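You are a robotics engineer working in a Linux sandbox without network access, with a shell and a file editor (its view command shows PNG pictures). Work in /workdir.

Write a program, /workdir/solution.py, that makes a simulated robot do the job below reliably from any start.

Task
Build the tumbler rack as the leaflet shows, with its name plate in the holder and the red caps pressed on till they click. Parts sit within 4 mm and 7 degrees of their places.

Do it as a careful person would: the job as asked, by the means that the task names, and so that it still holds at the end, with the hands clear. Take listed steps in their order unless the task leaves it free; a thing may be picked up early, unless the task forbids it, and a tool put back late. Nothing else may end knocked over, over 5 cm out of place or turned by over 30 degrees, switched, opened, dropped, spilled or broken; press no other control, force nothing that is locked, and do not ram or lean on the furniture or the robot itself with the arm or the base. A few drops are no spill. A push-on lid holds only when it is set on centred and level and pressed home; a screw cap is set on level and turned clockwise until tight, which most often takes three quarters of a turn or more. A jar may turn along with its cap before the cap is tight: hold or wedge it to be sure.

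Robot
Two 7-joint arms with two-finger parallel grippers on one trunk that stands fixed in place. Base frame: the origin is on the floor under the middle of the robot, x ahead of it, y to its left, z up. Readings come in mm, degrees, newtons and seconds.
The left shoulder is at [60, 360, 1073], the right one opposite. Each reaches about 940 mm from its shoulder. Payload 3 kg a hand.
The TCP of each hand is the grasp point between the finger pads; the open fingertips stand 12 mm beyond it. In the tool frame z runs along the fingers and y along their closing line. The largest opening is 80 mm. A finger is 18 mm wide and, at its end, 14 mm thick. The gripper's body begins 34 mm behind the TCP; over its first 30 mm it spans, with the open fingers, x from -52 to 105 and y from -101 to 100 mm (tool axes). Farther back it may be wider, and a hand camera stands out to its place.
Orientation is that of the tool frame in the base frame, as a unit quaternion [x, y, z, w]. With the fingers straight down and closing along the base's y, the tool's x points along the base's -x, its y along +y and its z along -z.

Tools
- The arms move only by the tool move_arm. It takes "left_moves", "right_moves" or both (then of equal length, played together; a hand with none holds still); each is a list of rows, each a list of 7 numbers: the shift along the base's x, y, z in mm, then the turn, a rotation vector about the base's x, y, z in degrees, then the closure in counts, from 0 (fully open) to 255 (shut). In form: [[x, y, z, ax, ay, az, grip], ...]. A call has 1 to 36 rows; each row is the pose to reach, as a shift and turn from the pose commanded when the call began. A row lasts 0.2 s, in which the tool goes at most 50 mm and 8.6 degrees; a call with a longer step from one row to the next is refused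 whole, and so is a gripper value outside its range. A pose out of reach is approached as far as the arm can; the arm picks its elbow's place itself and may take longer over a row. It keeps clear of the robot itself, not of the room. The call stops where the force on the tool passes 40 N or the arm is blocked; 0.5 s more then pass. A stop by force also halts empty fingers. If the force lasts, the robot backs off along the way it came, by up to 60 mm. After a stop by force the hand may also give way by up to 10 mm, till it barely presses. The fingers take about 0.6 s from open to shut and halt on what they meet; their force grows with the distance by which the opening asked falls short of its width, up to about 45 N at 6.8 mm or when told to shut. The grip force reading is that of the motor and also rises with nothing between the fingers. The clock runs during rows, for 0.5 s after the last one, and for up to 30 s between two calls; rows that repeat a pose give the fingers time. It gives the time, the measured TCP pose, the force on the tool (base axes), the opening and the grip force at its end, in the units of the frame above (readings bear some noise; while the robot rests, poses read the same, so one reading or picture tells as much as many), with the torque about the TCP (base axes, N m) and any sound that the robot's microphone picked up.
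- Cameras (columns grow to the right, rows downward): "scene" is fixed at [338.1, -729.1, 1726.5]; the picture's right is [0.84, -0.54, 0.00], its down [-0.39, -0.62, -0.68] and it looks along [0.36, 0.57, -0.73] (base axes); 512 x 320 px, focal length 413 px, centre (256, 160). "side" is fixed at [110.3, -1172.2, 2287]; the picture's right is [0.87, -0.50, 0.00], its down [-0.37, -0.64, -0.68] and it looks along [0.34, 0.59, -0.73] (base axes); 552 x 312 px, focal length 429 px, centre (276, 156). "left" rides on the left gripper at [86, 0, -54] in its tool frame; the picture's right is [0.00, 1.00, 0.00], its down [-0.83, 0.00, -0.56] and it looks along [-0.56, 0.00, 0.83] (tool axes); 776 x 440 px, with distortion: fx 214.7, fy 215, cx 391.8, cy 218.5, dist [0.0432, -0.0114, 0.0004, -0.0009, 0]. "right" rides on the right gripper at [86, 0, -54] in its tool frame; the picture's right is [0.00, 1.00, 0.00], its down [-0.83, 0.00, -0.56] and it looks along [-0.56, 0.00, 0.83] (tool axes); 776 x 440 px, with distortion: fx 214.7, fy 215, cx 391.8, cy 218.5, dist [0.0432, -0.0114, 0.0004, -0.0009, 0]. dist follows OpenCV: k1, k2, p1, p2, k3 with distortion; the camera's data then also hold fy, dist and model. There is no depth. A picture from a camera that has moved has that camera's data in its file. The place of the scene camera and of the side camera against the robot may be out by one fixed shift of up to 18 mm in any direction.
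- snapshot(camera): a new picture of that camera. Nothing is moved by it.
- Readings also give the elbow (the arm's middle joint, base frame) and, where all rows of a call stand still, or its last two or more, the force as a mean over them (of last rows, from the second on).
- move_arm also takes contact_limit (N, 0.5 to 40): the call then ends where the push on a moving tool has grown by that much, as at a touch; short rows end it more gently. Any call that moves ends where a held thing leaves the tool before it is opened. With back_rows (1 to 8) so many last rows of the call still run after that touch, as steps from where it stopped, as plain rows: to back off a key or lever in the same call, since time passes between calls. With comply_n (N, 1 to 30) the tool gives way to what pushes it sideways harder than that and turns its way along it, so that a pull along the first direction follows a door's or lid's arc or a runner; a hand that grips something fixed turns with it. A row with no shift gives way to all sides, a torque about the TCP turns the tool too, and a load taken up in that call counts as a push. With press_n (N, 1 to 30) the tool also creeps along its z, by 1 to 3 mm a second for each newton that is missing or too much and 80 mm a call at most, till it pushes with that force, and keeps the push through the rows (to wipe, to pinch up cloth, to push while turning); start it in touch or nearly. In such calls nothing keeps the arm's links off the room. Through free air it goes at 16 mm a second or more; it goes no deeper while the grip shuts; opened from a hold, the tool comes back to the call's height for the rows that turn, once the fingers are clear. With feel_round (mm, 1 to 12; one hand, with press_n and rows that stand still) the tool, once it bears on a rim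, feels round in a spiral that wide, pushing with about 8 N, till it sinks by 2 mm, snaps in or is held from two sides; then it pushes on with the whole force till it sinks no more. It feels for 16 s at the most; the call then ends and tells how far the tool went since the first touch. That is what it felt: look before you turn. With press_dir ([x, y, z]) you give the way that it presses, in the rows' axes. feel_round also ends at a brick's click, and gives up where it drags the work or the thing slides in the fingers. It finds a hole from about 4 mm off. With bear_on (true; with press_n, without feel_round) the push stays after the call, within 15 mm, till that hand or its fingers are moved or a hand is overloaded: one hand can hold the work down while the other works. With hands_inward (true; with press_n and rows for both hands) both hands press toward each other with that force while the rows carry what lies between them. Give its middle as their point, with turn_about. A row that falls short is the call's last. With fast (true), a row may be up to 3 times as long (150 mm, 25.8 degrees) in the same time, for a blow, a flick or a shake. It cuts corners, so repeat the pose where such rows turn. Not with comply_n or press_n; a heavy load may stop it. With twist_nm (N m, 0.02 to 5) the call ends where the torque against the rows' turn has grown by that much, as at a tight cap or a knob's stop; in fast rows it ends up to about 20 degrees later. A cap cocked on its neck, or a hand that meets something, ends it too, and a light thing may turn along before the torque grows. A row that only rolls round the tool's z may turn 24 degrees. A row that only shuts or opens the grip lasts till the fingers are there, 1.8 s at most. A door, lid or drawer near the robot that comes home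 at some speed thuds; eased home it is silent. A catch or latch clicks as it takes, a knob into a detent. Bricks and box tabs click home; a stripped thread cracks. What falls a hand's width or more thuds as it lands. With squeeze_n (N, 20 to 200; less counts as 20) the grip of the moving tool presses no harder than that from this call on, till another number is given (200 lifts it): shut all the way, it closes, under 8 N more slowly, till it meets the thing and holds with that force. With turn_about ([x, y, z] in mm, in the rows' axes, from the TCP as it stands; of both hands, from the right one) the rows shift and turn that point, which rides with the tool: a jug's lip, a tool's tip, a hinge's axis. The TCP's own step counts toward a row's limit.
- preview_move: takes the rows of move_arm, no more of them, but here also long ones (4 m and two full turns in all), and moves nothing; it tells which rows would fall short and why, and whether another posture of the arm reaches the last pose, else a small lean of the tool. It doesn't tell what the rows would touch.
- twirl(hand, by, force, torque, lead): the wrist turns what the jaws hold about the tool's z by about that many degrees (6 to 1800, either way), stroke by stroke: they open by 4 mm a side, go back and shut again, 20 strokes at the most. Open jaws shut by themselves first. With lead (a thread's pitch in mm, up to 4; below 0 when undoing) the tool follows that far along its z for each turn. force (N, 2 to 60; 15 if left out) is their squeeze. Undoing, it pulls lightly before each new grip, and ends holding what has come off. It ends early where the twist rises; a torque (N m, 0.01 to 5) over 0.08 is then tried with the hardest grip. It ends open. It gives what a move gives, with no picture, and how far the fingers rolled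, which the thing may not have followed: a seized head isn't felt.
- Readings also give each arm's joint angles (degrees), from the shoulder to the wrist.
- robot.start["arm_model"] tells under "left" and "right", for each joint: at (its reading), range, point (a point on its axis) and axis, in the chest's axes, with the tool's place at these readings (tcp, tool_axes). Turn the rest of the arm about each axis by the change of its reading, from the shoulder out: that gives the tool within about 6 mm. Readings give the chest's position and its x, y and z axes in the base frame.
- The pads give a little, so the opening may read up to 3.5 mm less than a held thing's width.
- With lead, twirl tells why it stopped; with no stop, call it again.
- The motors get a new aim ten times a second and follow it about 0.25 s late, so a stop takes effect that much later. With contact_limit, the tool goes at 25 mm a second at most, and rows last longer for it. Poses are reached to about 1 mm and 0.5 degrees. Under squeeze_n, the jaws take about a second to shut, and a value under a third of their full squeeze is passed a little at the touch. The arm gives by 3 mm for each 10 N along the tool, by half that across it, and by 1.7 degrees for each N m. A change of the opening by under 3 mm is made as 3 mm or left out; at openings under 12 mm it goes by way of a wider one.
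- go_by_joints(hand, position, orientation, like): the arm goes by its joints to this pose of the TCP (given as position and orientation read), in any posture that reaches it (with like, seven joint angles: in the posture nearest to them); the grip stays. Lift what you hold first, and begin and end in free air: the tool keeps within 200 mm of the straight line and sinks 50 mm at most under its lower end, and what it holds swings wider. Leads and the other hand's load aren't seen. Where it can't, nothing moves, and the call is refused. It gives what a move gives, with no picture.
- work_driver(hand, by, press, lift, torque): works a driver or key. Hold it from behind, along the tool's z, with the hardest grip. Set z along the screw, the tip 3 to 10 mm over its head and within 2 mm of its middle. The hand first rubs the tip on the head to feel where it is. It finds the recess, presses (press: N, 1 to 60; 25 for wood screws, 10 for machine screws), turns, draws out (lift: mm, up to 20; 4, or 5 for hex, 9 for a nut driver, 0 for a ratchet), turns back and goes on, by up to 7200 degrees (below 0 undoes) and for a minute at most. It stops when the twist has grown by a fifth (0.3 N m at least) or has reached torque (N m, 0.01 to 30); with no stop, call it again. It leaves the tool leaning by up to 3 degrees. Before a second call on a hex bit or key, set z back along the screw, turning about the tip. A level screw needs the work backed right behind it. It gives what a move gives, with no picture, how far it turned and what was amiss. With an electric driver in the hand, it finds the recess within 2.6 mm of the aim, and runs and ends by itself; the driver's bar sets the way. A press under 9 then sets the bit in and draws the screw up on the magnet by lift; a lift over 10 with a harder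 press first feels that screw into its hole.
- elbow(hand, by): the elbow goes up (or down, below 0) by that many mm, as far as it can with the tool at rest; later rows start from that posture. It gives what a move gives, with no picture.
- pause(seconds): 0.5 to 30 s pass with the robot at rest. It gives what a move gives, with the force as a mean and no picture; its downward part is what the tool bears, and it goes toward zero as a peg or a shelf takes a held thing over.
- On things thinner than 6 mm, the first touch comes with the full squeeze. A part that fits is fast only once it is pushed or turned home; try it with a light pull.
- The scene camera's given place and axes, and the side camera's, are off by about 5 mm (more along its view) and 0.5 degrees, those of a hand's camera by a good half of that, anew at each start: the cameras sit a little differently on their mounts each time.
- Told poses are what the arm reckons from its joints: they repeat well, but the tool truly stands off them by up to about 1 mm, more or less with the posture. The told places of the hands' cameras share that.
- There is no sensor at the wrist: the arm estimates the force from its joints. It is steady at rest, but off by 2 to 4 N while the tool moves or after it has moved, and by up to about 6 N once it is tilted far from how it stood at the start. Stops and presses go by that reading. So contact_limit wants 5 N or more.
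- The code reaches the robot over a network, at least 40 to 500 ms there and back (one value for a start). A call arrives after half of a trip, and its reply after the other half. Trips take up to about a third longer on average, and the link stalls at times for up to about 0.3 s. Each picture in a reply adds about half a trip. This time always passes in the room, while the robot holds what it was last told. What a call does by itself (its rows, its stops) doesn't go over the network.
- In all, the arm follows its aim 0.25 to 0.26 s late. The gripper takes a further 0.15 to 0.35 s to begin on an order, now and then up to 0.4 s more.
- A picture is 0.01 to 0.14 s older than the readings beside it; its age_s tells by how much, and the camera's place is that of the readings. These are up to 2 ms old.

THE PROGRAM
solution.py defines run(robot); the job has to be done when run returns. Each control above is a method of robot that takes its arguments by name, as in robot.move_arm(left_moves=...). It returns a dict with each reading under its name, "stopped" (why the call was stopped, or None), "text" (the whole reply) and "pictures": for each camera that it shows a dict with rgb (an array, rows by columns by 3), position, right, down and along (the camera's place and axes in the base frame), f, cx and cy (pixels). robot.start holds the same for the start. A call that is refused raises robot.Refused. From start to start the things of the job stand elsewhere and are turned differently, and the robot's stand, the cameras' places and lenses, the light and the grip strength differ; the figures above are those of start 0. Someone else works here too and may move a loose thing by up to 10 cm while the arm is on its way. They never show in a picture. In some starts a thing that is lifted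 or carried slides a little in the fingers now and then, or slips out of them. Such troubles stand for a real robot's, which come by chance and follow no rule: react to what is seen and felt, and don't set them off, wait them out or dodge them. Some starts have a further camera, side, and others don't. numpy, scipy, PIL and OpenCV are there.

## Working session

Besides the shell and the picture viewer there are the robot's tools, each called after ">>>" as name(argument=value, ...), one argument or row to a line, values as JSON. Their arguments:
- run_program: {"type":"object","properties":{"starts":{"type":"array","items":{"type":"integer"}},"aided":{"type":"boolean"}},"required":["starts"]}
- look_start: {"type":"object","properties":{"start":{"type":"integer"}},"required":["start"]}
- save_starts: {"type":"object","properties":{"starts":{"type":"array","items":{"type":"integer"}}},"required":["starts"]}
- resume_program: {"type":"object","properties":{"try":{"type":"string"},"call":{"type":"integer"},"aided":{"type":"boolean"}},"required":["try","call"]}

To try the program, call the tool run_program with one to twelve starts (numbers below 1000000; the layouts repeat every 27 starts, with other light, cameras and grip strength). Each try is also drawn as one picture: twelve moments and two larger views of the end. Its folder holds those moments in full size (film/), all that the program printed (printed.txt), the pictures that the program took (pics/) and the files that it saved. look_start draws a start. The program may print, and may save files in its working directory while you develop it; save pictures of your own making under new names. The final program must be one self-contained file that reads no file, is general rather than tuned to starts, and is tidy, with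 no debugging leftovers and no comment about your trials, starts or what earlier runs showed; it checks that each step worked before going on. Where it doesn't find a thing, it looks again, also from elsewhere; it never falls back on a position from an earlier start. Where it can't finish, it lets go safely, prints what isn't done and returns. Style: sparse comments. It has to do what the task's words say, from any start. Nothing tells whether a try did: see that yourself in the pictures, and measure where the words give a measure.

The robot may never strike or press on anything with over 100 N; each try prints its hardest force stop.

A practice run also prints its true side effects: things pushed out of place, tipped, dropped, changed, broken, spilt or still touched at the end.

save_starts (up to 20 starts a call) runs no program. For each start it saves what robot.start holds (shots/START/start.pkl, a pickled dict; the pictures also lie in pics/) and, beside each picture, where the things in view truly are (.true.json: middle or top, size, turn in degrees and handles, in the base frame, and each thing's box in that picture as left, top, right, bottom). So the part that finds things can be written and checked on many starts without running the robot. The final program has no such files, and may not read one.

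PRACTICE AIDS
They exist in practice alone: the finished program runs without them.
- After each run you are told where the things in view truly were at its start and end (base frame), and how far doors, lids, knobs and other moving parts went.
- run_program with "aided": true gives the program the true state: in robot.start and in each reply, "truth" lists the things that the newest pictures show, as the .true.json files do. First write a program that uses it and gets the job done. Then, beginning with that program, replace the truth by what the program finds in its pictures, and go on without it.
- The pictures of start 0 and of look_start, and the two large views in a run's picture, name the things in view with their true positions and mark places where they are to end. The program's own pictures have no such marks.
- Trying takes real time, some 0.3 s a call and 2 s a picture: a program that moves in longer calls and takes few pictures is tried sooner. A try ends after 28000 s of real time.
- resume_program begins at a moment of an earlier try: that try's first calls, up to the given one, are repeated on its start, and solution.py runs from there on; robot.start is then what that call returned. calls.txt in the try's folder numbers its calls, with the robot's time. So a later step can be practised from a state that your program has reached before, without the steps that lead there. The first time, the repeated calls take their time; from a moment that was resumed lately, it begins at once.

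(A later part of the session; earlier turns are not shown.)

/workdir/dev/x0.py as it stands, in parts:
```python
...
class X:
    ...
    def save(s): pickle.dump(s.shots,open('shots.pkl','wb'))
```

```bash
cd /workdir && ls runs/043_start3836/pics | grep png | tail -12; tail -45 runs/043_start3836/calls.txt | tr '\n' ';'; grep -n "^def \|^class \|    def " solution.py | sed -n '95,200p'
```

```text
374_left.png
377_left.png
379_right.png
382_left.png
384_left.png
386_left.png
389_left.png
391_left.png
393_left.png
395_left.png
397_left.png
399_left.png
312 559.3 s move_arm;313 560.7 s move_arm;314 562.4 s move_arm;315 566.4 s move_arm;316 566.7 s snapshot;317 569.3 s move_arm;318 569.5 s snapshot;319 572.9 s move_arm;320 573.2 s snapshot;321 587.2 s move_arm;322 587.5 s snapshot;323 590.0 s move_arm;324 590.3 s snapshot;325 593.7 s move_arm;326 594.0 s snapshot;327 608.7 s move_arm;328 609.0 s snapshot;329 611.6 s move_arm;330 611.9 s snapshot;331 614.1 s move_arm;332 614.4 s snapshot;333 626.2 s move_arm;334 626.6 s snapshot;335 630.0 s move_arm;336 630.3 s snapshot;337 648.8 s move_arm;338 651.6 s move_arm;339 651.8 s snapshot;340 654.4 s move_arm;341 654.7 s snapshot;342 658.1 s move_arm;343 658.3 s snapshot;344 672.9 s move_arm;345 673.1 s snapshot;346 675.7 s move_arm;347 676.0 s snapshot;348 679.3 s move_arm;349 679.6 s snapshot;350 694.5 s move_arm;351 694.9 s snapshot;352 697.4 s move_arm;353 697.9 s snapshot;354 701.3 s move_arm;355 701.6 s snapshot;356 716.9 s move_arm;712:def either_end(shape, pose):
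717:def variants(shape, pose, level):
731:def lettering(pose, views, screens):
744:def right_way_up(pose, views):
758:def fit_anywhere(shape, pose, views, slack, screens, frame=None):
766:def fit_loose(shape, guesses, views, screens, level):
768:    def fit_from(pose, slack=(3, 3, 3, 8, 8, 8)):
776:def fit_seated(shape, home, views, screens):
780:def clamped(shape, held, gap):
796:def fit_held(shape, held, tool, gap, views, screens, play=0.3):
798:    def fit_from(pose):
813:def coloured(shape, pose, views, screens):
822:def is_there(shape, fit, views, screens):
826:def calibrate(sightings):
828:    def unpack(x):
831:    def misses(x):
851:def wrist_of(hand, tool):
858:def spare_reach(hand, tool):
862:def elbow_of(hand, wrist):
867:def wrist_angles(hand, tool):
875:def arm_boxes(hand, tool):
886:def wrist_boxes(hand, tool, last_joint=None):
892:def lean_and_heading(hand, tool):
901:def way(hand, poses, stride=45.0, twist=8.0):
914:def halting(hand, poses, stride=45.0):
920:class Arms:
921:    def __init__(self, robot):
928:    def tool(self, hand):
933:    def gap(self, hand):
936:    def boxes(self, hand):
939:    def rows(self, hand, poses):
948:    def call(self, control, **arguments):
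955:    def play(self, poses, **options):
973:    def move(self, hand, *poses, stride=45.0, **options):
976:    def move_exactly(self, hand, *poses, **options):
981:    def withdraw(self, hand, step):
985:    def move_both(self, poses):
988:    def nudge(self, hand, step, **options):
991:    def grip(self, hand, opening):
995:    def twisted(self, hand):
998:    def unwind(self, hand):
1006:    def can_follow(self, hand, poses):
1017:class Part:
1018:    def __init__(self, shape, pose):
1022:    def boxes(self):
1026:    def middle(self):
1030:class Seat(Part):
1033:    def __init__(self, shape, depth, x, y, z, yaw=0.0):
1037:    def misfit(self, pose):
1040:    def holds(self, pose):
1047:def lies_over(points, pose, shape):
1051:def rack_seats():
1074:class Scene:
1075:    def __init__(self, arms):
1084:    def ground(self):
1088:    def fixtures(self):
1092:    def clutter(self):
1095:    def look(self, hand):
1103:    def level(self, points):
1107:    def is_safe(self, point):
1111:    def rack(self):
1117:    def rack_boxes(self):
1120:    def work_place(self):
1129:    def parts(self, without=None):
1133:    def screens(self, without=None):
1136:    def obstacles(self):
1142:    def open_seats(self, shape):
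1145:    def plate_slots(self):
1148:    def at_hand(self, shape):
1151:    def missing(self, shape):
1154:    def map_table(self, views):
1177:    def follow_mats(self, views):
1190:    def clashes(self, shape, pose, slack):
1195:    def has_room(self, shape, pose, slack):
1200:    def accept(self, shape, fit, views, least=0.5):
1219:    def find_in_stands(self, views):
1221:        def nearest(pose):
1240:    def evidence(self, shape, view):
1256:    def find_scattered(self, shape, views, around, radius):
1281:    def forget_absent(self, views):
1288:    def register(self, view, point, screens=NO_BOXES, just_seen=False):
1293:        def fit_from(pose):
1320:    def shows_rack(self, view, point, screens=NO_BOXES):
1327:    def aligned(self, views, point, screens):
1335:    def confirm(self, view, part):
1340:        def fit_from(pose):
1349:    def inspect(self, views, seat):
1351:        def fit_from(pose):
1370:def skimming(point, heading, pitch):
1375:def post_grasps():
1387:def cap_grasps():
1402:def span_grasps(shape, spots, heading, pitches):
1413:def plate_grasps():
1422:def panel_grasps(shape):
1432:def grasps(shape):
1438:def from_above(grasp):
1442:def ways_round(shape):
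1446:def way_out(tool):
1452:def swept(tool, gap, direction):
1456:def strain(hand, tool):
1466:def fingertip_at(point, heading, lean):
1472:def straddle(plan):
1486:def route(hand, start, goal, body, things, laden):
1488:    def over(vias):
1520:def cheapest(branches, limit=np.inf):
1534:class Planner:
```

View /workdir/runs/043_start3836/film.png

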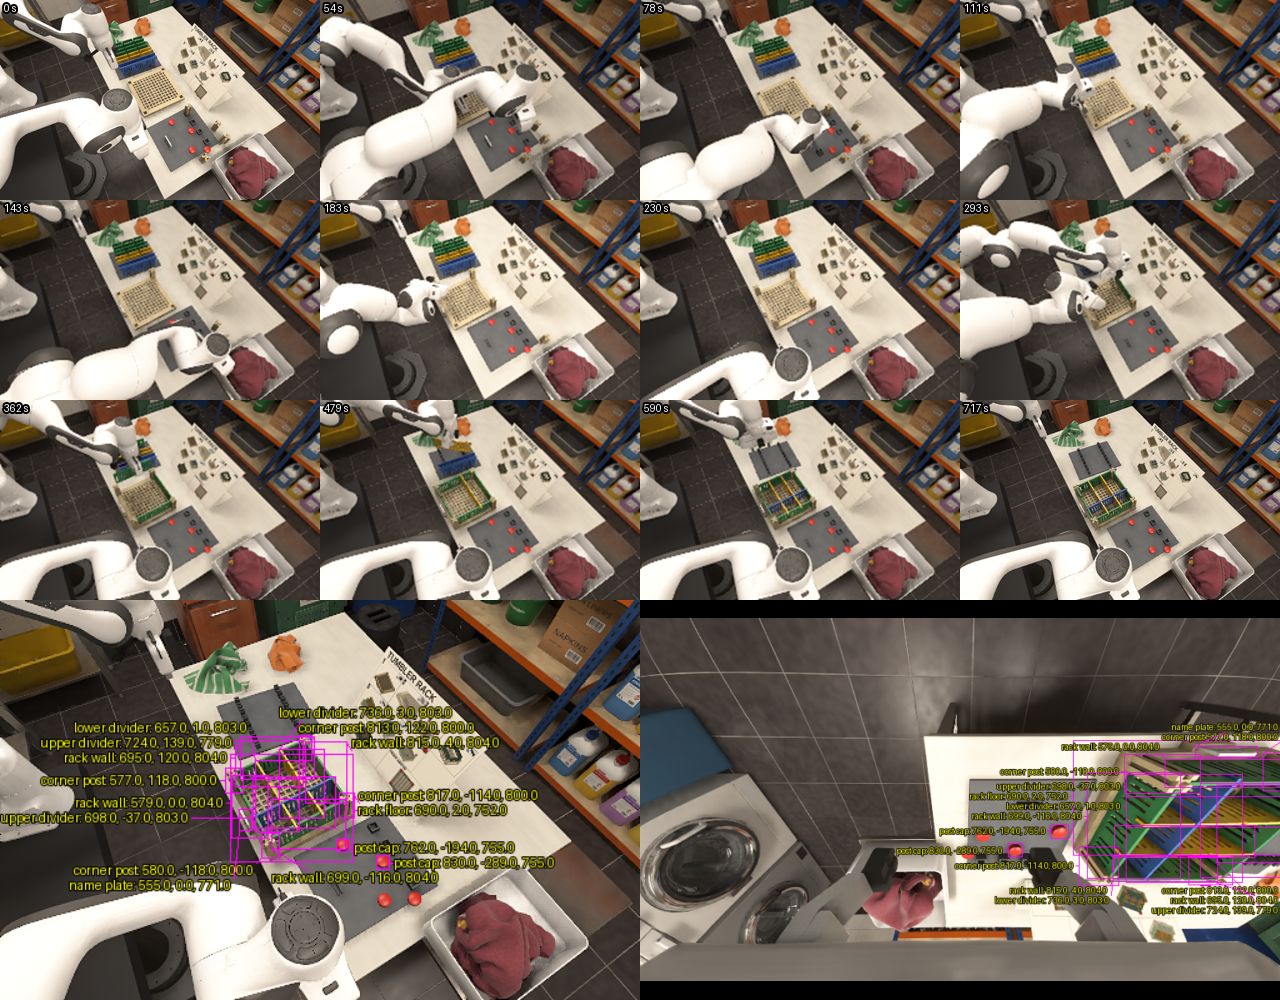

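```bash
cd /workdir && sed -n 1360,1800p solution.py; python3 - <<'E'
from PIL import Image
W=Image.new('RGB',(1552,880))
for i,n in enumerate(('393','395','397','399')):
    W.paste(Image.open(f'/workdir/runs/043_start3836/pics/{n}_left.png').convert('RGB'),((i%2)*776,(i//2)*440))
W.save('/tmp/f3836.png')
E
```

```text
        return None, np.inf


# ---------------------------------------------------------------- planning

Grasp = collections.namedtuple("Grasp", "pose width opening cost")  # pose: the tool in the part's frame
Plan = collections.namedtuple("Plan", "hand part grasp seat target next_grasp", defaults=[None] * 3)
STAND_OFF = 55


def skimming(point, heading, pitch):
    """A tool pose above the point, with the lowest corner of its fingertips at that height."""
    return raised(tool_at(point, heading, pitch), 15.3 * np.cos(np.radians(abs(pitch) - 36.2)))


def post_grasps():
    holds = ((82, 0, 22, 0), (82, 0, 12, 1), (91, 0, 9, 3), (80, 5, 16, 2), (78, 11, 10, 4),
             (58, 4, 16, 3), (58, 11, 10, 4), (30, 4, 16, 4), (34, 11, 10, 5))  # height, set back, play, cost
    skews = ((0, 28, 0), (45, 39.6, 3), (25, 37.2, 6), (65, 37.2, 6))  # heading, width, cost
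    for side, pitch in itertools.product(range(0, 360, 90), [*range(-70, 71, 10), *wrap(np.arange(90, 271, 20))]):
        for (z, back, play, cost), (skew, width, extra) in itertools.product(holds, skews):
            yield Grasp(tool_at((0, 0, z), side + skew, pitch) @ shift(z=-back), width, width + play,
                        cost + extra + min(abs(pitch), 90) / 30 + (pitch < 0))
        if abs(pitch) > 80:
            yield Grasp(tool_at((0, 0, 4), side, pitch) @ shift(z=-3), 16, 30, 10)


def cap_grasps():
    pitches = (0, 10, 20, 28, 38, 46, -20, -30, -35, -40, -45, -48, -52, -57, -62)
    for heading, pitch, (rise, opening) in itertools.product(range(0, 360, 15), pitches, ((1.5, 52), (1.5, 42), (3.2, 44))):
        cost = abs(pitch) / 15 + (pitch < 0) + rise / 2 + (opening < 50)
        yield Grasp(CAP.swung(X * 180) @ skimming((0, 0, rise), heading, pitch), 34, opening, cost + 4)
        for back in (0, 3.5, 6.5) if abs(pitch) > 25 and opening > 42 else (0,):
            yield Grasp(turn(Z * heading) @ skimming((-back * np.sign(pitch), 0, rise), 0, pitch),
                        34, opening, cost + back ** 2 / 16)
    for heading, back in itertools.product(range(0, 360, 15), (3, 8)):
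        for pitch in (-120, -90, -60, 60, 90, 120):
            yield Grasp(tool_at((0, 0, 6), heading, pitch) @ shift(z=-back), 34, 46, 4 + back / 4)
        for roll in (-90, 90):
            yield Grasp(tool_at(CAP.middle, heading, 90) @ upright(0, 0, -back - 5, roll), 15, 25, 5 + back / 4)


def span_grasps(shape, spots, heading, pitches):
    """Grasps of a flat part from edge to edge, for when it lies on a face."""
    width = shape.size[0 if heading else 2]
    depths = [(0, 0.6 - shape.high[1], 2), (0, -7, 1), (0, -13, 0)]  # skew, depth of the fingertips, cost
    depths += [(skew * side, depth, cost) for side in (-1, 1)
               for skew, depth, cost in ((5, -4, 3), (10, -7, 3), (10, -14, 1), (16, -11, 4), (16, -18, 2))]
    for face, (x, z), about, pitch, (skew, depth, cost) in itertools.product((-90, 90), spots, (0, 180), pitches, depths):
        frame = shift(x, 0, z) @ turn(X * face) @ turn(Z * (heading + about)) @ turn(X * skew)
        yield Grasp(frame @ skimming((0, 0, depth), 0, pitch), width, width + 8, 3 + cost + abs(pitch) / 20 + abs(x) / 18)


def plate_grasps():
    for (heading, width), pitch in itertools.product(((0, 5), (90, 60), (180, 5), (270, 60)), range(-60, 61, 10)):
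        yield Grasp(tool_at((0, 0, 42), heading, pitch), width, width + 16, abs(pitch) / 12 + width / 30)
    for heading, pitch in itertools.product((0, 180), range(0, 360, 20)):
        yield Grasp(tool_at(PLATE.middle, heading, pitch) @ shift(z=-23), 5, 17, 5)
    yield from span_grasps(PLATE, ((0, 25), (-16, 25), (16, 25)), 0, (0, -20, 20, -35, 35))
    yield from span_grasps(PLATE, ((0, 11), (0, 25), (0, 35)), 90, (0, -20, 20, -35, 35, -45, 45))


def panel_grasps(shape):
    width, top = shape.size[1:]
    for x, heading, pitch in itertools.product((0, -18, 18, -60, 60), (0, 180), range(-40, 41, 10)):
        yield Grasp(tool_at((x, 0, top - 10 + abs(pitch) / 10), heading, pitch), width, 16, abs(pitch) / 12 + abs(x) / 25)
    for point, heading, pitch in itertools.product(face_band(104, 3, top - 3, 26), (0, 180), range(0, 360, 22)):
        yield Grasp(tool_at(point, heading, pitch), width, 16, 5 + abs(point[0]) / 40)
    yield from span_grasps(shape, [(x, top / 2) for x in (0, -18, 18, -52, 52, -77, 77, -96, 96)], 0, (0, -20, 20, -35, 35))


@functools.cache
def grasps(shape):
    """The ways to hold a shape, best first."""
    found = panel_grasps(shape) if shape in PANELS else {POST: post_grasps, CAP: cap_grasps, PLATE: plate_grasps}[shape]()
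    return sorted((g for g in found if clearance(placed(g.pose, PALM), shape.boxes, 3) > 2), key=lambda g: g.cost)


def from_above(grasp):
    return grasp.pose[2, 2] < -0.15


def ways_round(shape):
    return [turn(Z * yaw) for yaw in range(0, 360, shape.period or 15)]


def way_out(tool):
    """The direction in which open fingers best leave what lies between them."""
    closing = tool[:3, 1]
    return unit(Z - closing * closing[2]) if abs(closing[2]) < 0.7 and tool[2, 2] < -0.1 else -tool[:3, 2]


def swept(tool, gap, direction):
    return join(placed(moved(tool, direction * by), hand_boxes(gap)) for by in (0, 12, 30, STAND_OFF))


def strain(hand, tool):
    """What a tool pose costs the arm; infinite where it is out of reach."""
    reach = spare_reach(hand, tool)
    if reach < 2.5 or tool[2, 2] > 0.2 or reach > 400:
        return np.inf
    twist, roll = wrist_angles(hand, tool)
    stretch = 25 / (reach + 3) + 3 * max(5 - reach, 0)
    return stretch + 25 / (164 - abs(roll)) + (twist / 90) ** 4 if abs(roll) < 156 and twist < 120 else np.inf


def fingertip_at(point, heading, lean):
    """A tool pose whose shut fingertips touch the point from above."""
    tool = moved(tool_at(point, heading), np.r_[0, 0, 0, lean])
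    return tool @ shift(*np.clip(20 * tool[2, :3], -1, 1) * (9, 12, 12.3))


def straddle(plan):
    """Tool poses that bring the fingers round a part; one that barely fits is first pushed by one finger."""
    tool, grasp = plan.part.pose @ plan.grasp.pose, plan.grasp.pose
    if plan.grasp.opening <= OPEN:
        return [tool]
    skew = grasp[2, 1] * grasp[2, 2]
    side = -np.sign(skew if abs(skew) > 0.01 else tool[2, 1] + 1e-6)
    second_tip = apply(grasp, [(x, -side * OPEN / 2, 12) for x in (-9, 9)])[:, 1] * np.sign(grasp[1, 2])
    roll = np.degrees((second_tip.max() + plan.part.shape.high[1] + 5) / 92)
    tip = shift(0, side * 52, 12)
    return [tool @ shift(y=side * out) @ tip @ turn(X * side * by) @ inv(tip)
            for by, out in ((roll, 3), (roll, -3.5), (0, -4.5))]


def route(hand, start, goal, body, things, laden):
    """Rows that lead over the things to a goal; a load is kept low, if need be by a way round."""
    def over(vias):
        poses = np.array([start] + way(hand, [start, *vias, goal], 9, 2.6))
        lowest = np.full(len(poses), min(start[2, 3], goal[2, 3])) if low else poses[:, 2, 3].copy()
        poses[:, 2, 3], heights = 0, lowest.copy()
        boxes = np.array([placed(pose, body) for pose in poses])
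        blocked = np.arange(len(poses))
        while len(blocked) and heights.max() < 1100:
            lifted = boxes[blocked]
            lifted[:, :, 0, 2] += heights[blocked, None]
            blocked = blocked[clearances(join(lifted), things, margin).reshape(len(blocked), -1).min(1) < margin]
            heights[blocked] += 8
        heights[[0, -1]] = np.maximum(heights[[0, -1]], (start[2, 3], goal[2, 3]))
        apart = abs(np.subtract.outer(*[np.arange(len(poses))] * 2))
        poses[:, 2, 3] = (heights - 15 * np.maximum(apart - 3, 0)).max(1)
        strained = vias and max(strain(hand, pose) for pose in poses) == np.inf
        return np.inf if strained else (poses[:, 2, 3] - lowest + 40).sum(), list(poses)

    stride, margin = (28, 14) if laden else (45, 22)
    low = laden and max(start[2, 2], goal[2, 2]) < -0.6
    if close_to(start, goal, 15, 8):
        return way(hand, [start, goal])
    halfway = way(hand, [start, goal], 5, 2)
    halfway = halfway[len(halfway) // 2]
    detours = [[moved(halfway, np.r_[x - halfway[0, 3], y, 0])] for x in (640, 720, 800) for y in (-90, 0, 90)]
    poses = min(map(over, [[], *detours] if low else [[]]), key=lambda option: option[0])[1]
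    rows = poses[:1]
    for pose, following in zip(poses[1:], poses[2:]):
        if not close_to(rows[-1], following, stride, 8):
            rows.append(pose)
    return halting(hand, [start, poses[0]], stride) + rows[1:] + poses[-1:] * 2 + way(hand, [poses[-1], goal], stride)


def cheapest(branches, limit=np.inf):
    """The cheapest plan, with its cost, in a tree whose forks are iterators of (added cost, branch)."""
    order = itertools.count()
    queue = [(0.0, next(order), branches)]
    while queue:
        cost, _, branch = heapq.heappop(queue)
        if isinstance(branch, Plan):
            return cost, branch
        for extra, further in branch:
            if cost + extra < limit:
                heapq.heappush(queue, (cost + extra, next(order), further))
    return np.inf, None


class Planner:
    """Finds how to get a part to a seat: straight, by way of the table, or by way of the other hand."""

    def __init__(self, scene, shape, shunned):
        self.scene, self.shape, self.shunned = scene, shape, shunned
        self.solid, self.things = join([scene.ground, scene.rack_boxes()]), join([scene.ground, scene.screens()])
        self.verges = grown(scene.ground[1:], (4, 4, 0))
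        self.others = functools.cache(lambda part: join([scene.fixtures] + [p.boxes for p in scene.loose if p is not part]))
        self.free_seats, self.spots, self.takers, self.pushers = map(
            functools.cache, (self.find_seats, self.find_spots, self.find_takers, self.find_pushers))

    def effort(self, hand, tool):
        return strain(hand, tool) + 8 * sum(close_to(tool, pose, 10, 14) for pose in self.shunned[hand])

    def crowding(self, boxes, part):
        if clearance(boxes, self.solid, 2) < 0.3:
            return np.inf
        room = clearance(boxes, self.others(part), 12)
        return (12 - room) ** 2 / 30 + 2 * (clearance(boxes, self.verges, 0) < 0) if room > 0.5 else np.inf

    def cramp(self, hand, *tools):
        """The cost of bringing the forearm near to things."""
        room = clearance(join(wrist_boxes(hand, tool) for tool in tools), self.things, 28)
        return 28 - room if room > 4 else np.inf

    def picks(self, parts, then):
        def reach(plan):
            tool = plan.part.pose @ plan.grasp.pose
            yield self.effort(plan.hand, tool), room(plan, tool)

        def room(plan, tool):
            boxes = join([swept(tool, plan.grasp.opening, way_out(tool)), swept(tool, plan.grasp.width, Z)])
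            yield self.crowding(boxes, plan.part) + self.cramp(plan.hand, tool), then(plan)

        for part, hand, grasp in itertools.product(parts, HANDS, grasps(self.shape)):
            yield grasp.cost, reach(Plan(hand, part, grasp))

    def hardship(self, parts):
        """The cost of just taking up the easiest of the parts."""
        return cheapest(self.picks(parts, lambda plan: [(0, plan)]))[0]

    def openings(self):
        """The first moves; parts that have fallen on the rack or on other parts come before the rest."""
        scene, parts = self.scene, self.scene.at_hand(self.shape)
        rack = placed(scene.floor, box(-140, 140, -140, 140, 0, 200))
        fallen = [part for part in parts if clearance(part.boxes, join(
            [rack] + [placed(shift(z=25), other.boxes) for other in scene.loose if other is not part])) < -1]
        return [(0, self.moves(fallen)), (200, self.moves([part for part in parts if part not in fallen]))]

    def moves(self, parts):
        """To take one of the parts, or to shove one that lies or leans badly."""
        lying = [part for part in parts if self.shape is CAP or abs(part.pose[2, 2]) < 0.8]
        hardship = self.hardship(parts)
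        shove = cheapest(self.shoves(lying), hardship - 3)[1] if hardship > (11 if self.shape in PANELS else 9) else None
        yield 0, shove or self.picks(parts, self.onward)
        yield 40, self.rightings([part for part in parts if self.shape.period == 180
                                  and abs(part.pose[2, 2]) > 0.6 and tilt_of(part.pose) > 6])
        yield 100, self.shoves(lying if hardship < np.inf else [])

    def onward(self, plan):
        yield 0, self.to_seats(plan)
        yield 5, self.to_spots(plan)
        yield 12, self.to_other_hand(plan)

    def to_place(self, plan, seat, pose):
        def room(target):
            tool = target @ plan.grasp.pose
            boxes = join([placed(tool, finger_boxes(plan.grasp.width)), swept(tool, plan.grasp.width + 14, Z)])
            yield self.crowding(boxes, plan.part) + self.cramp(plan.hand, tool), plan._replace(seat=seat, target=target)

        for target in pose @ ways_round(self.shape) if from_above(plan.grasp) else ():
            swing = abs(wrap(yaw_of(target @ inv(plan.part.pose))))
            yield self.effort(plan.hand, target @ plan.grasp.pose) + swing / 200, room(target)

    def to_seats(self, plan):
        for rank, seat in enumerate(self.free_seats(plan.part)):
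            yield 7 * rank ** 0.5, self.to_place(plan, seat, self.scene.floor @ seat.pose)

    def to_spots(self, plan):
        for cost, spot in self.spots():
            yield cost, self.to_place(plan, None, spot)

    def find_seats(self, part):
        """The open seats that no other loose part lies across, the farthest first."""
        floor, home = self.scene.floor, SHOULDER["left" if self.shape in PANELS else "right"]
        seats = [seat for seat in self.scene.open_seats(self.shape)
                 if clearance(placed(floor, grown(seat.boxes, seat.depth * Z)), self.others(part)) > -1]
        return sorted(seats, key=lambda seat: -norm(apply(floor, seat.middle) - home))

    def find_spots(self):
        """Free places to stand a part on, each with the cost of taking it on from there."""
        scene, shape = self.scene, self.shape
        spots = []
        for x, y in [(0, 0), *itertools.product((-112, -75, -40, 10), (-290, -240, -195, 190, 240))]:
            middle = scene.floor[:3, 3] + (x, y, 0)
            levels = scene.level(middle + CORNERS * 22)
            for yaw in {POST: (0, 30, 60), CAP: (0,)}.get(shape, ()):
                spot = upright(*middle[:2], levels[0], yaw_of(scene.floor) + yaw)
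                if not np.ptp(levels) and clearance(placed(spot, grown(shape.boxes, [22, 22, -1])), scene.screens()) > 0:
                    near_edge = (x < -50) * shape.size[2] / 15
                    spots.append((cheapest(self.picks([Part(shape, spot)], self.to_seats), 25)[0] + near_edge, spot))
        return spots

    def find_takers(self, hand, part):
        """The grasps with which a hand may take a part over, each with the cost of going on with it."""
        takers = [(grasp.cost + cheapest(self.to_seats(Plan(hand, part, grasp)))[0], grasp)
                  for grasp in itertools.islice(filter(from_above, grasps(self.shape)), 100)]
        return sorted((taker for taker in takers if taker[0] < np.inf), key=lambda taker: taker[0])

    def to_other_hand(self, plan):
        def room(grasp):
            return swept(grasp.pose, min(grasp.width + 20, OPEN), -grasp.pose[:3, 2])

        giver = room(plan.grasp)
        takers = (taker for taker in self.takers(OTHER[plan.hand], plan.part) if clearance(giver, room(taker[1]), 9) > 8)
        for cost, grasp in itertools.islice(takers, 4):
            yield cost, self.meetings(plan._replace(next_grasp=grasp))

    def overhang(self, part, pose, point):
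        """How far a point lies outside of the places where the part, so posed, bears on things."""
        outline = apply(pose, self.shape.edges[:, :3])
        feet = np.float32(outline[inside(outline, grown(join([self.solid, self.others(part)]), 3.5)), :2])
        return max(0, -cv2.pointPolygonTest(cv2.convexHull(feet), tuple(point[:2]), True)) if len(feet) else np.inf

    def find_pushers(self, part):
        """The ways to set shut fingertips on a part without tipping it, best first."""
        middle, sides = part.middle, (part.pose[:3, :3] * self.shape.size).T[np.argsort(-self.shape.size)[:2]]
        shares = [(-0.25, 0), (0.25, 0), *itertools.product((-0.42, 0.42), (0, -0.3, 0.3))]
        if self.shape is CAP:
            middle, sides, shares = middle + 7 * part.pose[2, 2] * part.pose[:3, 2], 34 * np.eye(2, 3), circle(0.12, 6)
        leans = [-pitch * turn(Z * toward)[:3, 1]
                 for pitch in (15, 24, 31, 38, 48) for toward in (-70, -30, 0, 30, 70)] + [0 * Y]
        pushers = []
        for share in [(0, 0), *shares]:
            if abs(share[0]) > 0.3 and len(pushers) >= 40:
                break
            above = middle + share @ sides + 300 * Z
            point = above - Z * free_sight(above, -Z[None], part.boxes)
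            tipping = min(self.overhang(part, part.pose, point), norm(share @ sides)) / 3
            for hand, heading, lean in itertools.product(HANDS, range(0, 360, 15), leans):
                tool = fingertip_at(point, heading, lean)
                cost = self.effort(hand, tool) + 4 * norm(share) + tipping + norm(lean) / 20
                if cost < np.inf and self.crowding(swept(tool, 0, Z), part) < np.inf:
                    pushers.append((cost, hand, tool, share @ sides))
        return sorted(pushers, key=lambda pusher: pusher[0])

    def push(self, hand, part, tool, step):
        """The plan, if there is room for it, that draws a part along under shut fingertips."""
        tools = [moved(tool, by) for by in np.linspace(0, step, int(norm(step) / 12) + 2)]
        if strain(hand, tools[-1]) < np.inf:
            boxes = join(placed(tool, hand_boxes(0)) for tool in tools)
            yield (self.crowding(boxes, part) + self.cramp(hand, *tools) / 3,
                   Plan(hand, part, Grasp(inv(part.pose) @ tool, 0, 0, 0), target=moved(part.pose, step)))

    def rightings(self, parts):
        """Plans that draw the top edge of a flat part away from what it leans on."""
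        size = self.shape.size
        for part, share, hand, heading, lean, aside in itertools.product(
                parts, (0, -0.1, 0.1, -0.3, 0.3), HANDS, range(0, 360, 90), range(-45, 46, 15), (2, 4, 6)):
            face = part.pose[:3, 1] * np.copysign(1, part.pose[2, 1])
            away = unit(face * (1, 1, 0))
            top = apply(part.pose, self.shape.middle + size * (share, *np.copysign(0.5, part.pose[2, 1:3])))
            tool = fingertip_at(top + aside * away, yaw_of(part.pose) + heading, lean * away)
            if self.scene.is_safe(part.middle + away * size[2]) and self.crowding(swept(tool, 0, Z), part) < np.inf:
                yield (self.effort(hand, tool) + 8 * abs(share) + abs(lean) / 20 + aside / 2,
                       self.push(hand, part, tool, away * size[2] * (face[2] + 0.25)))

    def shoves(self, parts):
        """Plans that drag a part under the fingertips to where it can be taken."""
        def slide(part, step):
            up = upmost_axis(part.pose)
            steps = np.linspace(0, step, int(norm(step) / 12) + 2)
            underside = corners(part.boxes)[:, 2].max() - abs(up @ part.pose[:3, :3]) @ self.shape.size - TABLE
            climbs = np.clip(steps @ up / -up[2], 0, MAT_TOP * (underside > MAT_TOP + 1))[:, None] * Z
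            things = join([self.solid, self.others(part)])
            path = join(placed(moved(part.pose, by), self.shape.boxes) for by in steps + climbs)
            rub = (clearances(things, part.boxes, 0) - clearances(things, path, 0)).max()
            for cost, *_ in self.pushers(part)[:1] if rub < 6 else ():
                yield cost + (rub > 1.5) * (10 + 2 * rub), prospects(part, step, cost)

        def prospects(part, step, least):
            target = moved(part.pose, step)
            flat = rested(self.shape, target, self.scene.level)
            sinks = (self.overhang(part, target, part.middle + step)
                     and clearance(placed(flat, self.shape.boxes), self.solid) > -2)
            after = Part(self.shape, flat if sinks else target)
            domed = self.shape is CAP  # fingertips slide off unless they bear behind its top
            ways = [(cost + 3 * domed * max(offset @ unit(step) + 2, 0), self.push(hand, part, tool, step))
                    for cost, hand, tool, offset in self.pushers(part)]
            cost, plan = cheapest(sorted(ways, key=lambda option: option[0])[:150])
            if plan:
                yield cost - least, ease(plan, after)

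        def ease(plan, after):
            scene = copy.copy(self.scene)
            scene.loose = [part for part in scene.loose if part is not plan.part]
            yield min(Planner(scene, self.shape, self.shunned).hardship([after]) / 3,
                      10 + abs(after.middle[0] - 680) / 10), plan

        comb = self.scene.mats["left"]  # a drag across its teeth takes the mat along
        headings = [*range(0, 360, 15), 176, 184]
        for part, heading, distance in itertools.product(parts, headings, (20, 35, 60, 100, 150, 200)):
            step = turn(Z * heading)[:3, 0] * distance
            on_comb = lies_over(part.middle, comb, MAT) and part.middle[2] > TABLE + 25
            if self.scene.is_safe(part.middle + step) and not (on_comb and abs(step @ comb[:3, 1]) > 20):
                yield distance / (12 if self.shape is CAP else 50), slide(part, step)

    def meetings(self, plan):
        """Poses in the air at which both hands can hold the part, each coming from its own side."""
        def room(target):
            limbs = [join([placed(target @ pose, PALM), arm_boxes(hand, target @ pose)]) for hand, pose in holds.items()]
            if clearance(*limbs) > 5 and clearance(join(limbs + [placed(target, self.shape.boxes)]), things) > 25:
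                yield 0, plan._replace(target=target)

        holds = {plan.hand: plan.grasp.pose, OTHER[plan.hand]: plan.next_grasp.pose}
        things = self.scene.screens(plan.part)
        square_on = shift(*-self.shape.middle)
        between = apply(holds["left"], -207 * Z) - apply(holds["right"], -207 * Z)
        square_on = turn(Rotation.align_vectors([Y], [between])[0].as_rotvec(degrees=True)) @ square_on
        y = self.scene.floor[1, 3] - (0 if self.shape in PANELS else 200)
        for z, yaw, roll in itertools.product((950, 1030), (0, -30, 30), range(0, 360, 20)):
            target = upright(680, y, z, yaw) @ turn(Y * roll) @ square_on
            yield sum(self.effort(hand, target @ pose) + 1 + (target @ pose)[2, 2]
                      for hand, pose in holds.items()) / 3, room(target)


# ---------------------------------------------------------------- the job

PARK = {hand: tool_at((540, 430 * side, 1010)) for hand, side in SIDE.items()}
LOOKOUTS = ((620, 180, 20), (750, 240, 95), (770, 440, 20), (800, 280, -10), (610, 20, 0), (740, 90, 55), (620, 380, 30))
HOVER = 12.0
CAP_PRESS = 30.0
TRIES = 4  # with one hold on a part
PATIENCE = 5  # with one kind of setback


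def lookout(hand, x, y, inward, attempt):
    return tool_at((x - 20 * (attempt % 4), y * SIDE[hand], 985 + 12 * (attempt % 3)), -inward * SIDE[hand])


class Builder:
    def __init__(self, robot):
        self.arms = Arms(robot)
        self.scene = Scene(self.arms)
        self.held = {}  # the part in a hand, posed in the tool's frame
        self.grip_gap = {}  # the fingers' gap when they took it
        self.shunned = {hand: [] for hand in HANDS}  # tool poses that did not work
        self.last_seen = np.zeros(3)
        self.searches = itertools.count()

    # Getting about

    def body(self, hand):
        held = self.held.get(hand)
        gap = max(self.arms.gap(hand), self.arms.opening[hand])
        return join([hand_boxes(round(gap)), box(-9, 9, -gap / 2, gap / 2, -34, 12), held.boxes if held else NO_BOXES])

    def route(self, hand, goal):
        """The rows to a pose, and the room that hand and arm take along them."""
        body = self.body(hand)
        rows = route(hand, self.arms.aim[hand], goal, body, self.scene.obstacles(), hand in self.held)
        return rows, join([placed(pose, body) for pose in rows] + [arm_boxes(hand, pose) for pose in rows])

    def park(self, hand):
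        if not close_to(self.arms.aim[hand], PARK[hand], 15, 10):
            self.check(self.arms.play({hand: self.route(hand, PARK[hand])[0]}))
            self.arms.unwind(hand)
```

```bash
cd /workdir && sed -n 1800,2240p solution.py
```

```text
            self.arms.unwind(hand)

    def travel(self, hand, goal, felt=0):
        """Goes to a pose; the last felt millimetres down to it are gone by touch."""
        rows, room = self.route(hand, raised(goal, felt))
        if clearance(room, self.arms.boxes(OTHER[hand])) < 25:
            self.park(OTHER[hand])
        self.check(self.arms.play({hand: rows}))
        if not close_to(self.arms.tool(hand), rows[-1], 5, 3):
            self.shunned[hand].append(goal)
            raise Setback(f"the {hand} arm fell short")
        if felt:
            self.check(self.arms.move(hand, goal, contact_limit=9))

    def mind_forearm(self, hand, *poses):
        """Gives up nearby poses at which the forearm, turned as it is now, would touch something."""
        last_joint = self.arms.reading[hand + "_joint angles"][6]
        boxes = join(wrist_boxes(hand, pose, last_joint) for pose in poses)
        if clearance(boxes, join([self.scene.ground, self.scene.screens()])) < 3:
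            self.shunned[hand] += poses[:1] * 3
            raise Setback(f"the {hand} forearm has no room")

    def check(self, stopped, expected=False):
        """Raises a setback if a held part is gone or barely held, or if a move ended early where that is not expected."""
        for hand, held in list(self.held.items()):
            tool, gap = self.arms.tool(hand), self.arms.gap(hand)
            self.last_seen = apply(tool, held.middle)
            if gap < 2 or "left the tool" in (stopped or ""):
                del self.held[hand]
                raise Setback(f"the {held.shape.name} slipped out")
            if gap < self.grip_gap[hand] - 3 and abs(gap - held.shape.size[0]) > 1.5:
                self.grip_gap[hand] = gap
                held.pose, held.tries = inv(tool) @ raised(tool @ held.pose, -28), TRIES
                raise Setback(f"the {held.shape.name} has half slipped out")
        if stopped and not expected:
            raise Setback("an arm was stopped")

    # Looking round

    def look_from(self, hand, pose):
        self.arms.opening[hand] = OPEN
        self.travel(hand, pose)
        return self.scene.look(hand)

    def watch(self, hand, point):
        """A picture by this hand of the point, taken along the other hand's closing line if it can be."""
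        arms = self.arms
        other = OTHER[hand]
        closing = arms.tool(other)[:3, 1]
        busy = join([arms.boxes(other), placed(arms.tool(other), self.body(other))])
        things = self.scene.screens()
        choices = []
        for heading, distance, height in itertools.product(range(-135, 136, 15), (190, 230, 280), (50, 90, 140)):
            ahead = turn(Z * heading)[:3, 0]
            tool = tool_at(point - distance * ahead + height * Z, heading, 30)
            cost = (strain(hand, tool) - 5 * abs(ahead @ closing) + (distance + height) / 50
                    + norm(step_between(arms.aim[hand], tool)) / 300)
            choices.append((cost, tool))
        for cost, tool in sorted(choices, key=lambda choice: choice[0]):
            room = join([placed(tool, hand_boxes(OPEN)), arm_boxes(hand, tool)])
            if cost < np.inf and min(clearance(room, busy), clearance(room, things)) > 35:
                rows, room = self.route(hand, tool)
                if clearance(room, busy) > 25 and arms.can_follow(hand, [tool]):
                    arms.opening[hand] = OPEN
                    self.check(arms.play({hand: rows}))
                    return [self.scene.look(hand)]
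        return []

    def survey(self):
        scene, views, attempt = self.scene, [], next(self.searches)
        for place in LOOKOUTS[:4]:
            self.check(self.arms.move_both({hand: [lookout(hand, *place, attempt)] * 2 for hand in HANDS}))
            views += [scene.look(hand) for hand in HANDS]
        scene.map_table(views)
        scene.find_in_stands(views)
        self.last_seen = scene.mats["right"][:3, 3]
        for shape in (POST, CAP):
            scene.find_scattered(shape, [view for view in views if view.hand == "right"], self.last_seen, 330)
        return True

    def seek_rack(self):
        scene, attempt = self.scene, next(self.searches)
        for place, hand in itertools.product(sorted(LOOKOUTS, key=lambda place: place[1])[:3], HANDS):
            if scene.rack_missed and hand not in self.held:
                scene.shows_rack(self.look_from(hand, lookout(hand, *place, attempt)), scene.floor[:3, 3])

    def seek(self, shape):
        """Looks from ever more places, and ever farther round, until all parts of this shape are found."""
        scene, views, attempt = self.scene, [], next(self.searches)
        places = sorted(((hand, lookout(hand, *place, attempt)) for hand in HANDS for place in LOOKOUTS),
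                        key=lambda place: norm(apply(place[1], -40 * X) - self.last_seen))
        for count, radius in ((3, 230), (5, 330), (8, 500), (14, 1200)):
            for hand, pose in sorted(places[len(views):count], key=lambda place: place[0]):
                views.append(self.look_from(hand, pose))
            scene.shows_rack(min(views, key=lambda view: norm(view.eye - scene.floor[:3, 3])), scene.floor[:3, 3])
            scene.follow_mats(views)
            scene.forget_absent(views)
            scene.find_in_stands(views)
            scene.find_scattered(shape, views, self.last_seen, radius)
            if not scene.missing(shape):
                break
        for later in STEPS[STEPS.index(shape) + 1:]:
            scene.find_scattered(later, views, self.last_seen, radius)
        scene.panel_lost = shape in PANELS and scene.missing(shape) > 0

    # Handling the parts

    def touch(self, hand, start, end):
        """Sets the fingertips on a thing that is to be dragged."""
        self.mind_forearm(hand, start, end)
        self.travel(hand, raised(start, 10))
        self.arms.move(hand, raised(start, -4), stride=2.5, contact_limit=6)

    def drag(self, hand, start, end, force):
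        """Draws the touched thing along, a little too far as the arm gives; tells whether it came."""
        arms = self.arms
        lead = force / 3 * unit(step_between(start, end)[:3]) + Z * (arms.aim[hand][2, 3] - start[2, 3])
        stopped = arms.move(hand, moved(end, lead), stride=7, press_n=force, press_dir=[0, 0, -1])
        arms.withdraw(hand, 110 * Z)
        return not stopped

    def approach(self, plan, out):
        """Stands off a part and measures it again; from then on it counts as disturbed and the pose as tried."""
        hand, part, grasp = plan[:3]
        self.last_seen = part.middle
        self.arms.opening[hand] = min(grasp.opening, OPEN)
        self.shunned[hand].append(part.pose @ grasp.pose)
        self.travel(hand, moved(part.pose @ grasp.pose, out * STAND_OFF))
        self.scene.loose.remove(part)
        self.scene.confirm(self.scene.look(hand), part)
        return part.pose @ grasp.pose

    def shove(self, plan):
        step = step_between(plan.part.pose, plan.target)
        start = self.approach(plan, Z)
        self.touch(plan.hand, start, moved(start, step))
        self.drag(plan.hand, start, moved(start, step), 7)
        self.last_seen = plan.part.middle + step[:3]

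    def draw_floor_near(self):
        """Slides the floor under the fingertips to where both arms reach all of it."""
        scene, arms = self.scene, self.arms
        goal = scene.work_place()
        off = step_between(scene.floor, goal)
        hand = min(HANDS, key=lambda h: (len(self.shunned[h]), -SIDE[h] * (scene.floor[1, 3] + 30)))
        if off[0] > -10 and abs(off[1]) < 12 and abs(off[5]) < 7 or self.shunned[hand]:
            return True
        spot = inv(goal) @ tool_at(goal[:3, 3] + [-2 * GRID, 0, FLOOR_TOP + 12])
        arms.opening[hand] = 4 * GRID - 10
        self.travel(hand, raised(scene.floor @ spot, 110))
        scene.register(scene.look(hand), scene.floor[:3, 3])
        start, end = scene.floor @ spot, scene.work_place() @ spot
        self.touch(hand, start, end)
        scene.register(scene.look(hand), start[:3, 3])
        if not close_to(scene.floor @ spot, start, 5, 4):
            raise Setback("the rack floor is no longer where it was")
        if self.drag(hand, start, end, 10):
            scene.floor = end @ inv(spot)
        else:
            self.shunned[hand].append(start)
        scene.register(scene.look(hand), scene.floor[:3, 3])
        return False

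    def reachable(self, hand, *poses):
        """Asks the robot whether the arm gets to each pose in turn; one that it does not get to is shunned."""
        path = []
        for pose in poses:
            path += [raised(pose, STAND_OFF), pose, raised(pose, STAND_OFF)]
            if not self.arms.can_follow(hand, path):
                self.shunned[hand] += [pose] * 3
                return False
        return True

    def choose(self, shape):
        """The best plan for the part in hand, or else for a loose one."""
        for _ in range(12):
            planner = Planner(self.scene, shape, self.shunned)
            ways = planner.openings()
            for hand, held in self.held.items():
                grasp = Grasp(inv(held.pose), round(self.arms.gap(hand)), OPEN, 0)
                ways = planner.onward(Plan(hand, Part(shape, self.arms.tool(hand) @ held.pose), grasp))
            _, plan = cheapest(ways)
            if not plan:
                return None
            pick, place = plan.part.pose @ plan.grasp.pose, plan.target @ plan.grasp.pose
            self.park(OTHER[plan.hand])
            if not self.held and self.arms.twisted(plan.hand):
                self.park(plan.hand)
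            if self.reachable(plan.hand, *[pick] * (not self.held), place):
                return plan
        return None

    def take(self, plan):
        scene, arms = self.scene, self.arms
        hand, part, grasp = plan[:3]
        out = way_out(part.pose @ grasp.pose)
        self.approach(plan, out)
        poses = straddle(plan)
        self.mind_forearm(hand, *poses)
        above = min(max((corners(part.boxes) - poses[0][:3, 3]) @ out) + 22, STAND_OFF - 5)
        self.check(arms.move(hand, moved(poses[0], out * above), stride=15))
        for pose in poses:
            if pose is poses[0]:
                arms.move_exactly(hand, moved(pose, out * (above - 3)), pose, contact_limit=8)
            else:
                arms.move_exactly(hand, pose, stride=3, contact_limit=8)
            if step_between(pose, arms.tool(hand))[:3] @ out > 2.5:
                raise Setback(f"the fingers did not get round the {part.shape.name}")
        self.seize(hand, part, grasp)
        self.shunned[hand].pop()
        self.check(arms.nudge(hand, Z * 28, stride=10))
        if plan.seat and part.shape in PANELS and any(other.shape in PANELS for other in scene.loose):
            self.slew(plan)

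    def slew(self, plan):
        """Turns a panel askew before it goes over the others, so that it cannot get wedged between them."""
        hand, tool = plan.hand, self.arms.aim[plan.hand]
        swing = lean_and_heading(hand, plan.target @ plan.grasp.pose)[3] - lean_and_heading(hand, tool)[3]
        askew = moved(tool, np.r_[0, 0, 68, 0, 0, 35 if swing > 35 else -35])
        if self.scene.level(plan.part.middle) == TABLE + MAT_TOP and strain(hand, askew) < 3:
            self.travel(hand, askew)

    def seize(self, hand, part, grasp):
        arms = self.arms
        arms.grip(hand, 0)
        if not max(0.65 * grasp.width - 1, grasp.width - 14) < arms.gap(hand) < grasp.width + 4:
            raise Setback(f"the fingers missed the {part.shape.name}")
        self.grip_gap[hand] = arms.gap(hand)
        self.held[hand] = Part(part.shape, clamped(part.shape, inv(arms.tool(hand)) @ part.pose, arms.gap(hand)))

    def release(self, hand, direction=None):
        arms = self.arms
        self.held.pop(hand, None)
        arms.grip(hand, arms.gap(hand) + 13)
        direction = way_out(arms.tool(hand)) if direction is None else direction
        arms.withdraw(hand, 65 * direction)

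    def measure_held(self, hand, views, play=0.3):
        held, tool = self.held[hand], self.arms.tool(hand)
        fit = fit_held(held.shape, held.pose, tool, self.arms.gap(hand), views, self.scene.screens(), play)
        if fit.score > 0.45:
            held.pose = inv(tool) @ fit.pose
        return fit

    def hand_over(self, plan):
        arms, scene = self.arms, self.scene
        giver, taker, grasp = plan.hand, OTHER[plan.hand], plan.next_grasp
        held, waiting = self.held[giver], plan.target @ grasp.pose @ shift(z=-STAND_OFF)
        self.travel(giver, plan.target @ plan.grasp.pose)
        path = [waiting @ shift(z=-60), waiting]
        if not arms.can_follow(taker, path + [plan.target @ grasp.pose]):
            self.shunned[taker] += [plan.target @ grasp.pose] * 3
            return
        arms.opening[taker] = min(grasp.width + 20, OPEN)
        self.check(arms.play({taker: halting(taker, [arms.aim[taker], *path])}))
        fit = self.measure_held(giver, [scene.look(giver), scene.look(taker)], play=1.2)
        if close_to(fit.pose @ grasp.pose, plan.target @ grasp.pose, 12, 8):
            part = Part(held.shape, moved(fit.pose, fit.view_shifts[1]))
            self.check(arms.move_exactly(taker, part.pose @ grasp.pose @ shift(z=-35)))
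            self.check(arms.move_exactly(taker, part.pose @ grasp.pose, contact_limit=8))
            self.seize(taker, part, grasp)
            self.release(giver, -arms.tool(giver)[:3, 2])
            giver, taker = taker, giver
        self.check(arms.nudge(taker, -80 * arms.tool(taker)[:3, 2]))

    def sight(self, hand, point, watched):
        """Measures the held part against the rack, and returns the rack's pose as this hand has it."""
        scene, held, tool = self.scene, self.held[hand], self.arms.tool(hand)
        views = self.watch(OTHER[hand], apply(tool, held.middle)) if watched else []
        own, screens = scene.look(hand), grown(placed(tool, held.boxes), 3)
        if not any(scene.shows_rack(view, point, screens) for view in [own, *views]):
            raise Setback("the rack is not seen")
        floor = scene.register(own, point, screens, just_seen=True)
        views = list(scene.aligned(views, point, screens))
        for view in views:
            view.camera = floor @ inv(scene.floor) @ view.camera
        self.measure_held(hand, [*views, own])
        return floor

    def height_over(self, hand, target):
        return (self.arms.tool(hand) @ self.held[hand].pose)[2, 3] - target[2, 3]

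    def lower(self, hand, target, depth):
        arms, goal = self.arms, target @ inv(self.held[hand].pose)
        self.mind_forearm(hand, goal)
        if not arms.can_follow(hand, [goal]):
            self.park(OTHER[hand])
        self.check(arms.move_exactly(hand, raised(goal, depth + 9), raised(goal, depth + 5)))
        self.check(arms.move_exactly(hand, raised(goal, depth + 2), raised(goal, -3), contact_limit=10), expected=True)

    def press(self, hand, **options):
        stopped = self.arms.play({hand: [self.arms.aim[hand]] * 8}, press_n=CAP_PRESS, press_dir=[0, 0, -1], **options)
        self.check(stopped, expected=True)

    def insert(self, plan):
        scene, arms = self.scene, self.arms
        hand, seat = plan.hand, plan.seat
        held, place, planned = self.held[hand], inv(scene.floor) @ plan.target, plan.target @ plan.grasp.pose
        self.travel(hand, raised(planned, seat.depth + HOVER), felt=10)
        seat.tries += 1
        target = self.sight(hand, plan.target[:3, 3] + Z * seat.depth, seat.tries > 1 or seat.shape.period == 180) @ place
        if not close_to(target @ inv(held.pose), planned, 10, 7):
            held.tries += 0.5
            return
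        arms.clicked = False
        self.lower(hand, target, seat.depth)
        if seat.shape is CAP:
            if -2 < self.height_over(hand, target) - seat.depth < 3:
                self.press(hand, feel_round=5)
            if self.height_over(hand, target) - seat.depth <= -2 and not arms.clicked:
                self.press(hand)
        short = self.height_over(hand, target)
        if seat.shape is CAP and arms.clicked:
            seat.filled = True
            self.release(hand)
        elif seat.shape is not CAP and -2.3 < short < 3:
            self.release(hand)
            self.verify(hand, seat)
        else:
            held.tries += 1
            self.shunned[hand] += [planned] * (seat.tries > 1)
            self.check(arms.withdraw(hand, Z * (seat.depth + HOVER - short)))

    def verify(self, hand, seat):
        scene, views = self.scene, []
        point, room = apply(scene.floor, seat.middle), placed(scene.floor, seat.boxes)
        for look in (lambda: [scene.look(hand)], lambda: self.watch(OTHER[hand], point)):
            views += scene.aligned(look(), point, room)
            part, off = scene.inspect(views, seat) if views else (None, np.inf)
            if off < 3:
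                seat.filled = True
                return
        scene.loose += [part] if part else []
        raise Setback(f"the {seat.shape.name} is not in its place")

    def set_down(self, plan):
        self.travel(plan.hand, raised(plan.target @ plan.grasp.pose, 25))
        self.measure_held(plan.hand, [self.scene.look(plan.hand)])
        self.lower(plan.hand, plan.target, 5)
        self.release(plan.hand)
        self.scene.loose.append(Part(plan.part.shape, plan.target))

    def put_aside(self, hand):
        """Puts the held part down as it hangs, on a free place nearby and away from the table's edge."""
        scene, arms, body = self.scene, self.arms, self.body(hand)
        tool = arms.tool(hand)
        if tool[2, 2] > -0.6:
            tool = tool_at(tool[:3, 3], lean_and_heading(hand, tool)[3])
        low = raised(tool, TABLE + 25 - corners(placed(tool, body))[:, 2].min())
        offsets = lattice((600, -400), (800, 400), 40).reshape(-1, 2) + (0, scene.floor[1, 3]) - low[:2, 3]
        inland = scene.corner[0, 3] + 140 - low[0, 3]
        for spot in (shift(*off) @ low for off in sorted(offsets, key=lambda off: norm(off) + 4 * max(inland - off[0], 0))):
            if strain(hand, spot) < np.inf and clearance(placed(spot, grown(body, 25)), scene.screens()) > 0:
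                self.travel(hand, spot)
                break
        self.check(arms.nudge(hand, Z * (TABLE - arms.aim[hand][2, 3]), contact_limit=6), expected=True)
        self.release(hand)

    def back_off(self):
        """Frees the hands after a setback."""
        arms, things = self.arms, self.scene.obstacles()
        for hand in HANDS:
            with contextlib.suppress(Setback):
                if hand in self.held:
                    self.check(arms.withdraw(hand, 35 * Z))
                    in_place = self.measure_held(hand, [self.scene.look(hand)]).score > 0.38
                    self.held[hand].tries += 1 if in_place else 2
            if hand not in self.held and (not arms.opening[hand]
                                          or clearance(placed(arms.tool(hand), self.body(hand)), things) < 10):
                self.release(hand)

    def advance(self, shape, wanted):
        """Takes one step with a part of this shape; true once fewer than wanted are left to fit."""
        if self.scene.rack_missed > 1:
            self.seek_rack()
        if not self.held and self.scene.missing(shape):
            self.seek(shape)
        if len(self.scene.open_seats(shape)) < wanted:
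            return True
        plan = all(held.tries < TRIES for held in self.held.values()) and self.choose(shape)
        if not plan:
            for hand in list(self.held):
                self.put_aside(hand)
            self.scene.loose = [part for part in self.scene.loose if part.shape is not shape]
            raise Setback(f"no way is found to bring the next {shape.name} to its place")
        if not plan.grasp.width:
            self.shove(plan)
        elif not self.held:
            self.take(plan)
        elif plan.seat:
            self.insert(plan)
        elif plan.next_grasp:
            self.hand_over(plan)
        else:
            self.set_down(plan)
        return len(self.scene.open_seats(shape)) < wanted

    def persist(self, action, rounds):
        """Repeats an action until it reports that it is done, unless one setback keeps coming back."""
        setbacks = collections.Counter()
        for _ in range(rounds):
            try:
                if action():
                    return
            except (Setback, ValueError) as setback:
                print(f"Setback: {setback}.")
                self.back_off()
                setbacks[str(setback)] += 1
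                if setbacks[str(setback)] > PATIENCE:
                    break
        raise Setback("too many tries have failed")

    def build(self):
        self.persist(self.survey, 4)
        with contextlib.suppress(Setback):
            self.persist(self.draw_floor_near, 6)
        for shape in STEPS:
            self.last_seen = self.scene.mats["left" if shape in PANELS else "right"][:3, 3]
            while wanted := len(self.scene.open_seats(shape)):
                self.persist(functools.partial(self.advance, shape, wanted), 40)

    def finish(self):
        for hand in list(self.held):
            with contextlib.suppress(Setback):
                self.put_aside(hand)
        for hand in HANDS:
            with contextlib.suppress(Setback):
                self.back_off()
                self.park(hand)
        undone = collections.Counter(seat.shape.name for seat in self.scene.seats if not seat.filled)
        print("Not fitted: " + ", ".join(f"{n} x {name}" for name, n in undone.items()) if undone else "The rack is built.")


def run(robot):
    builder = Builder(robot)
    try:
        builder.build()
    except Setback as setback:
        print(f"Giving up: {setback}.")
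    finally:
        builder.finish()
```

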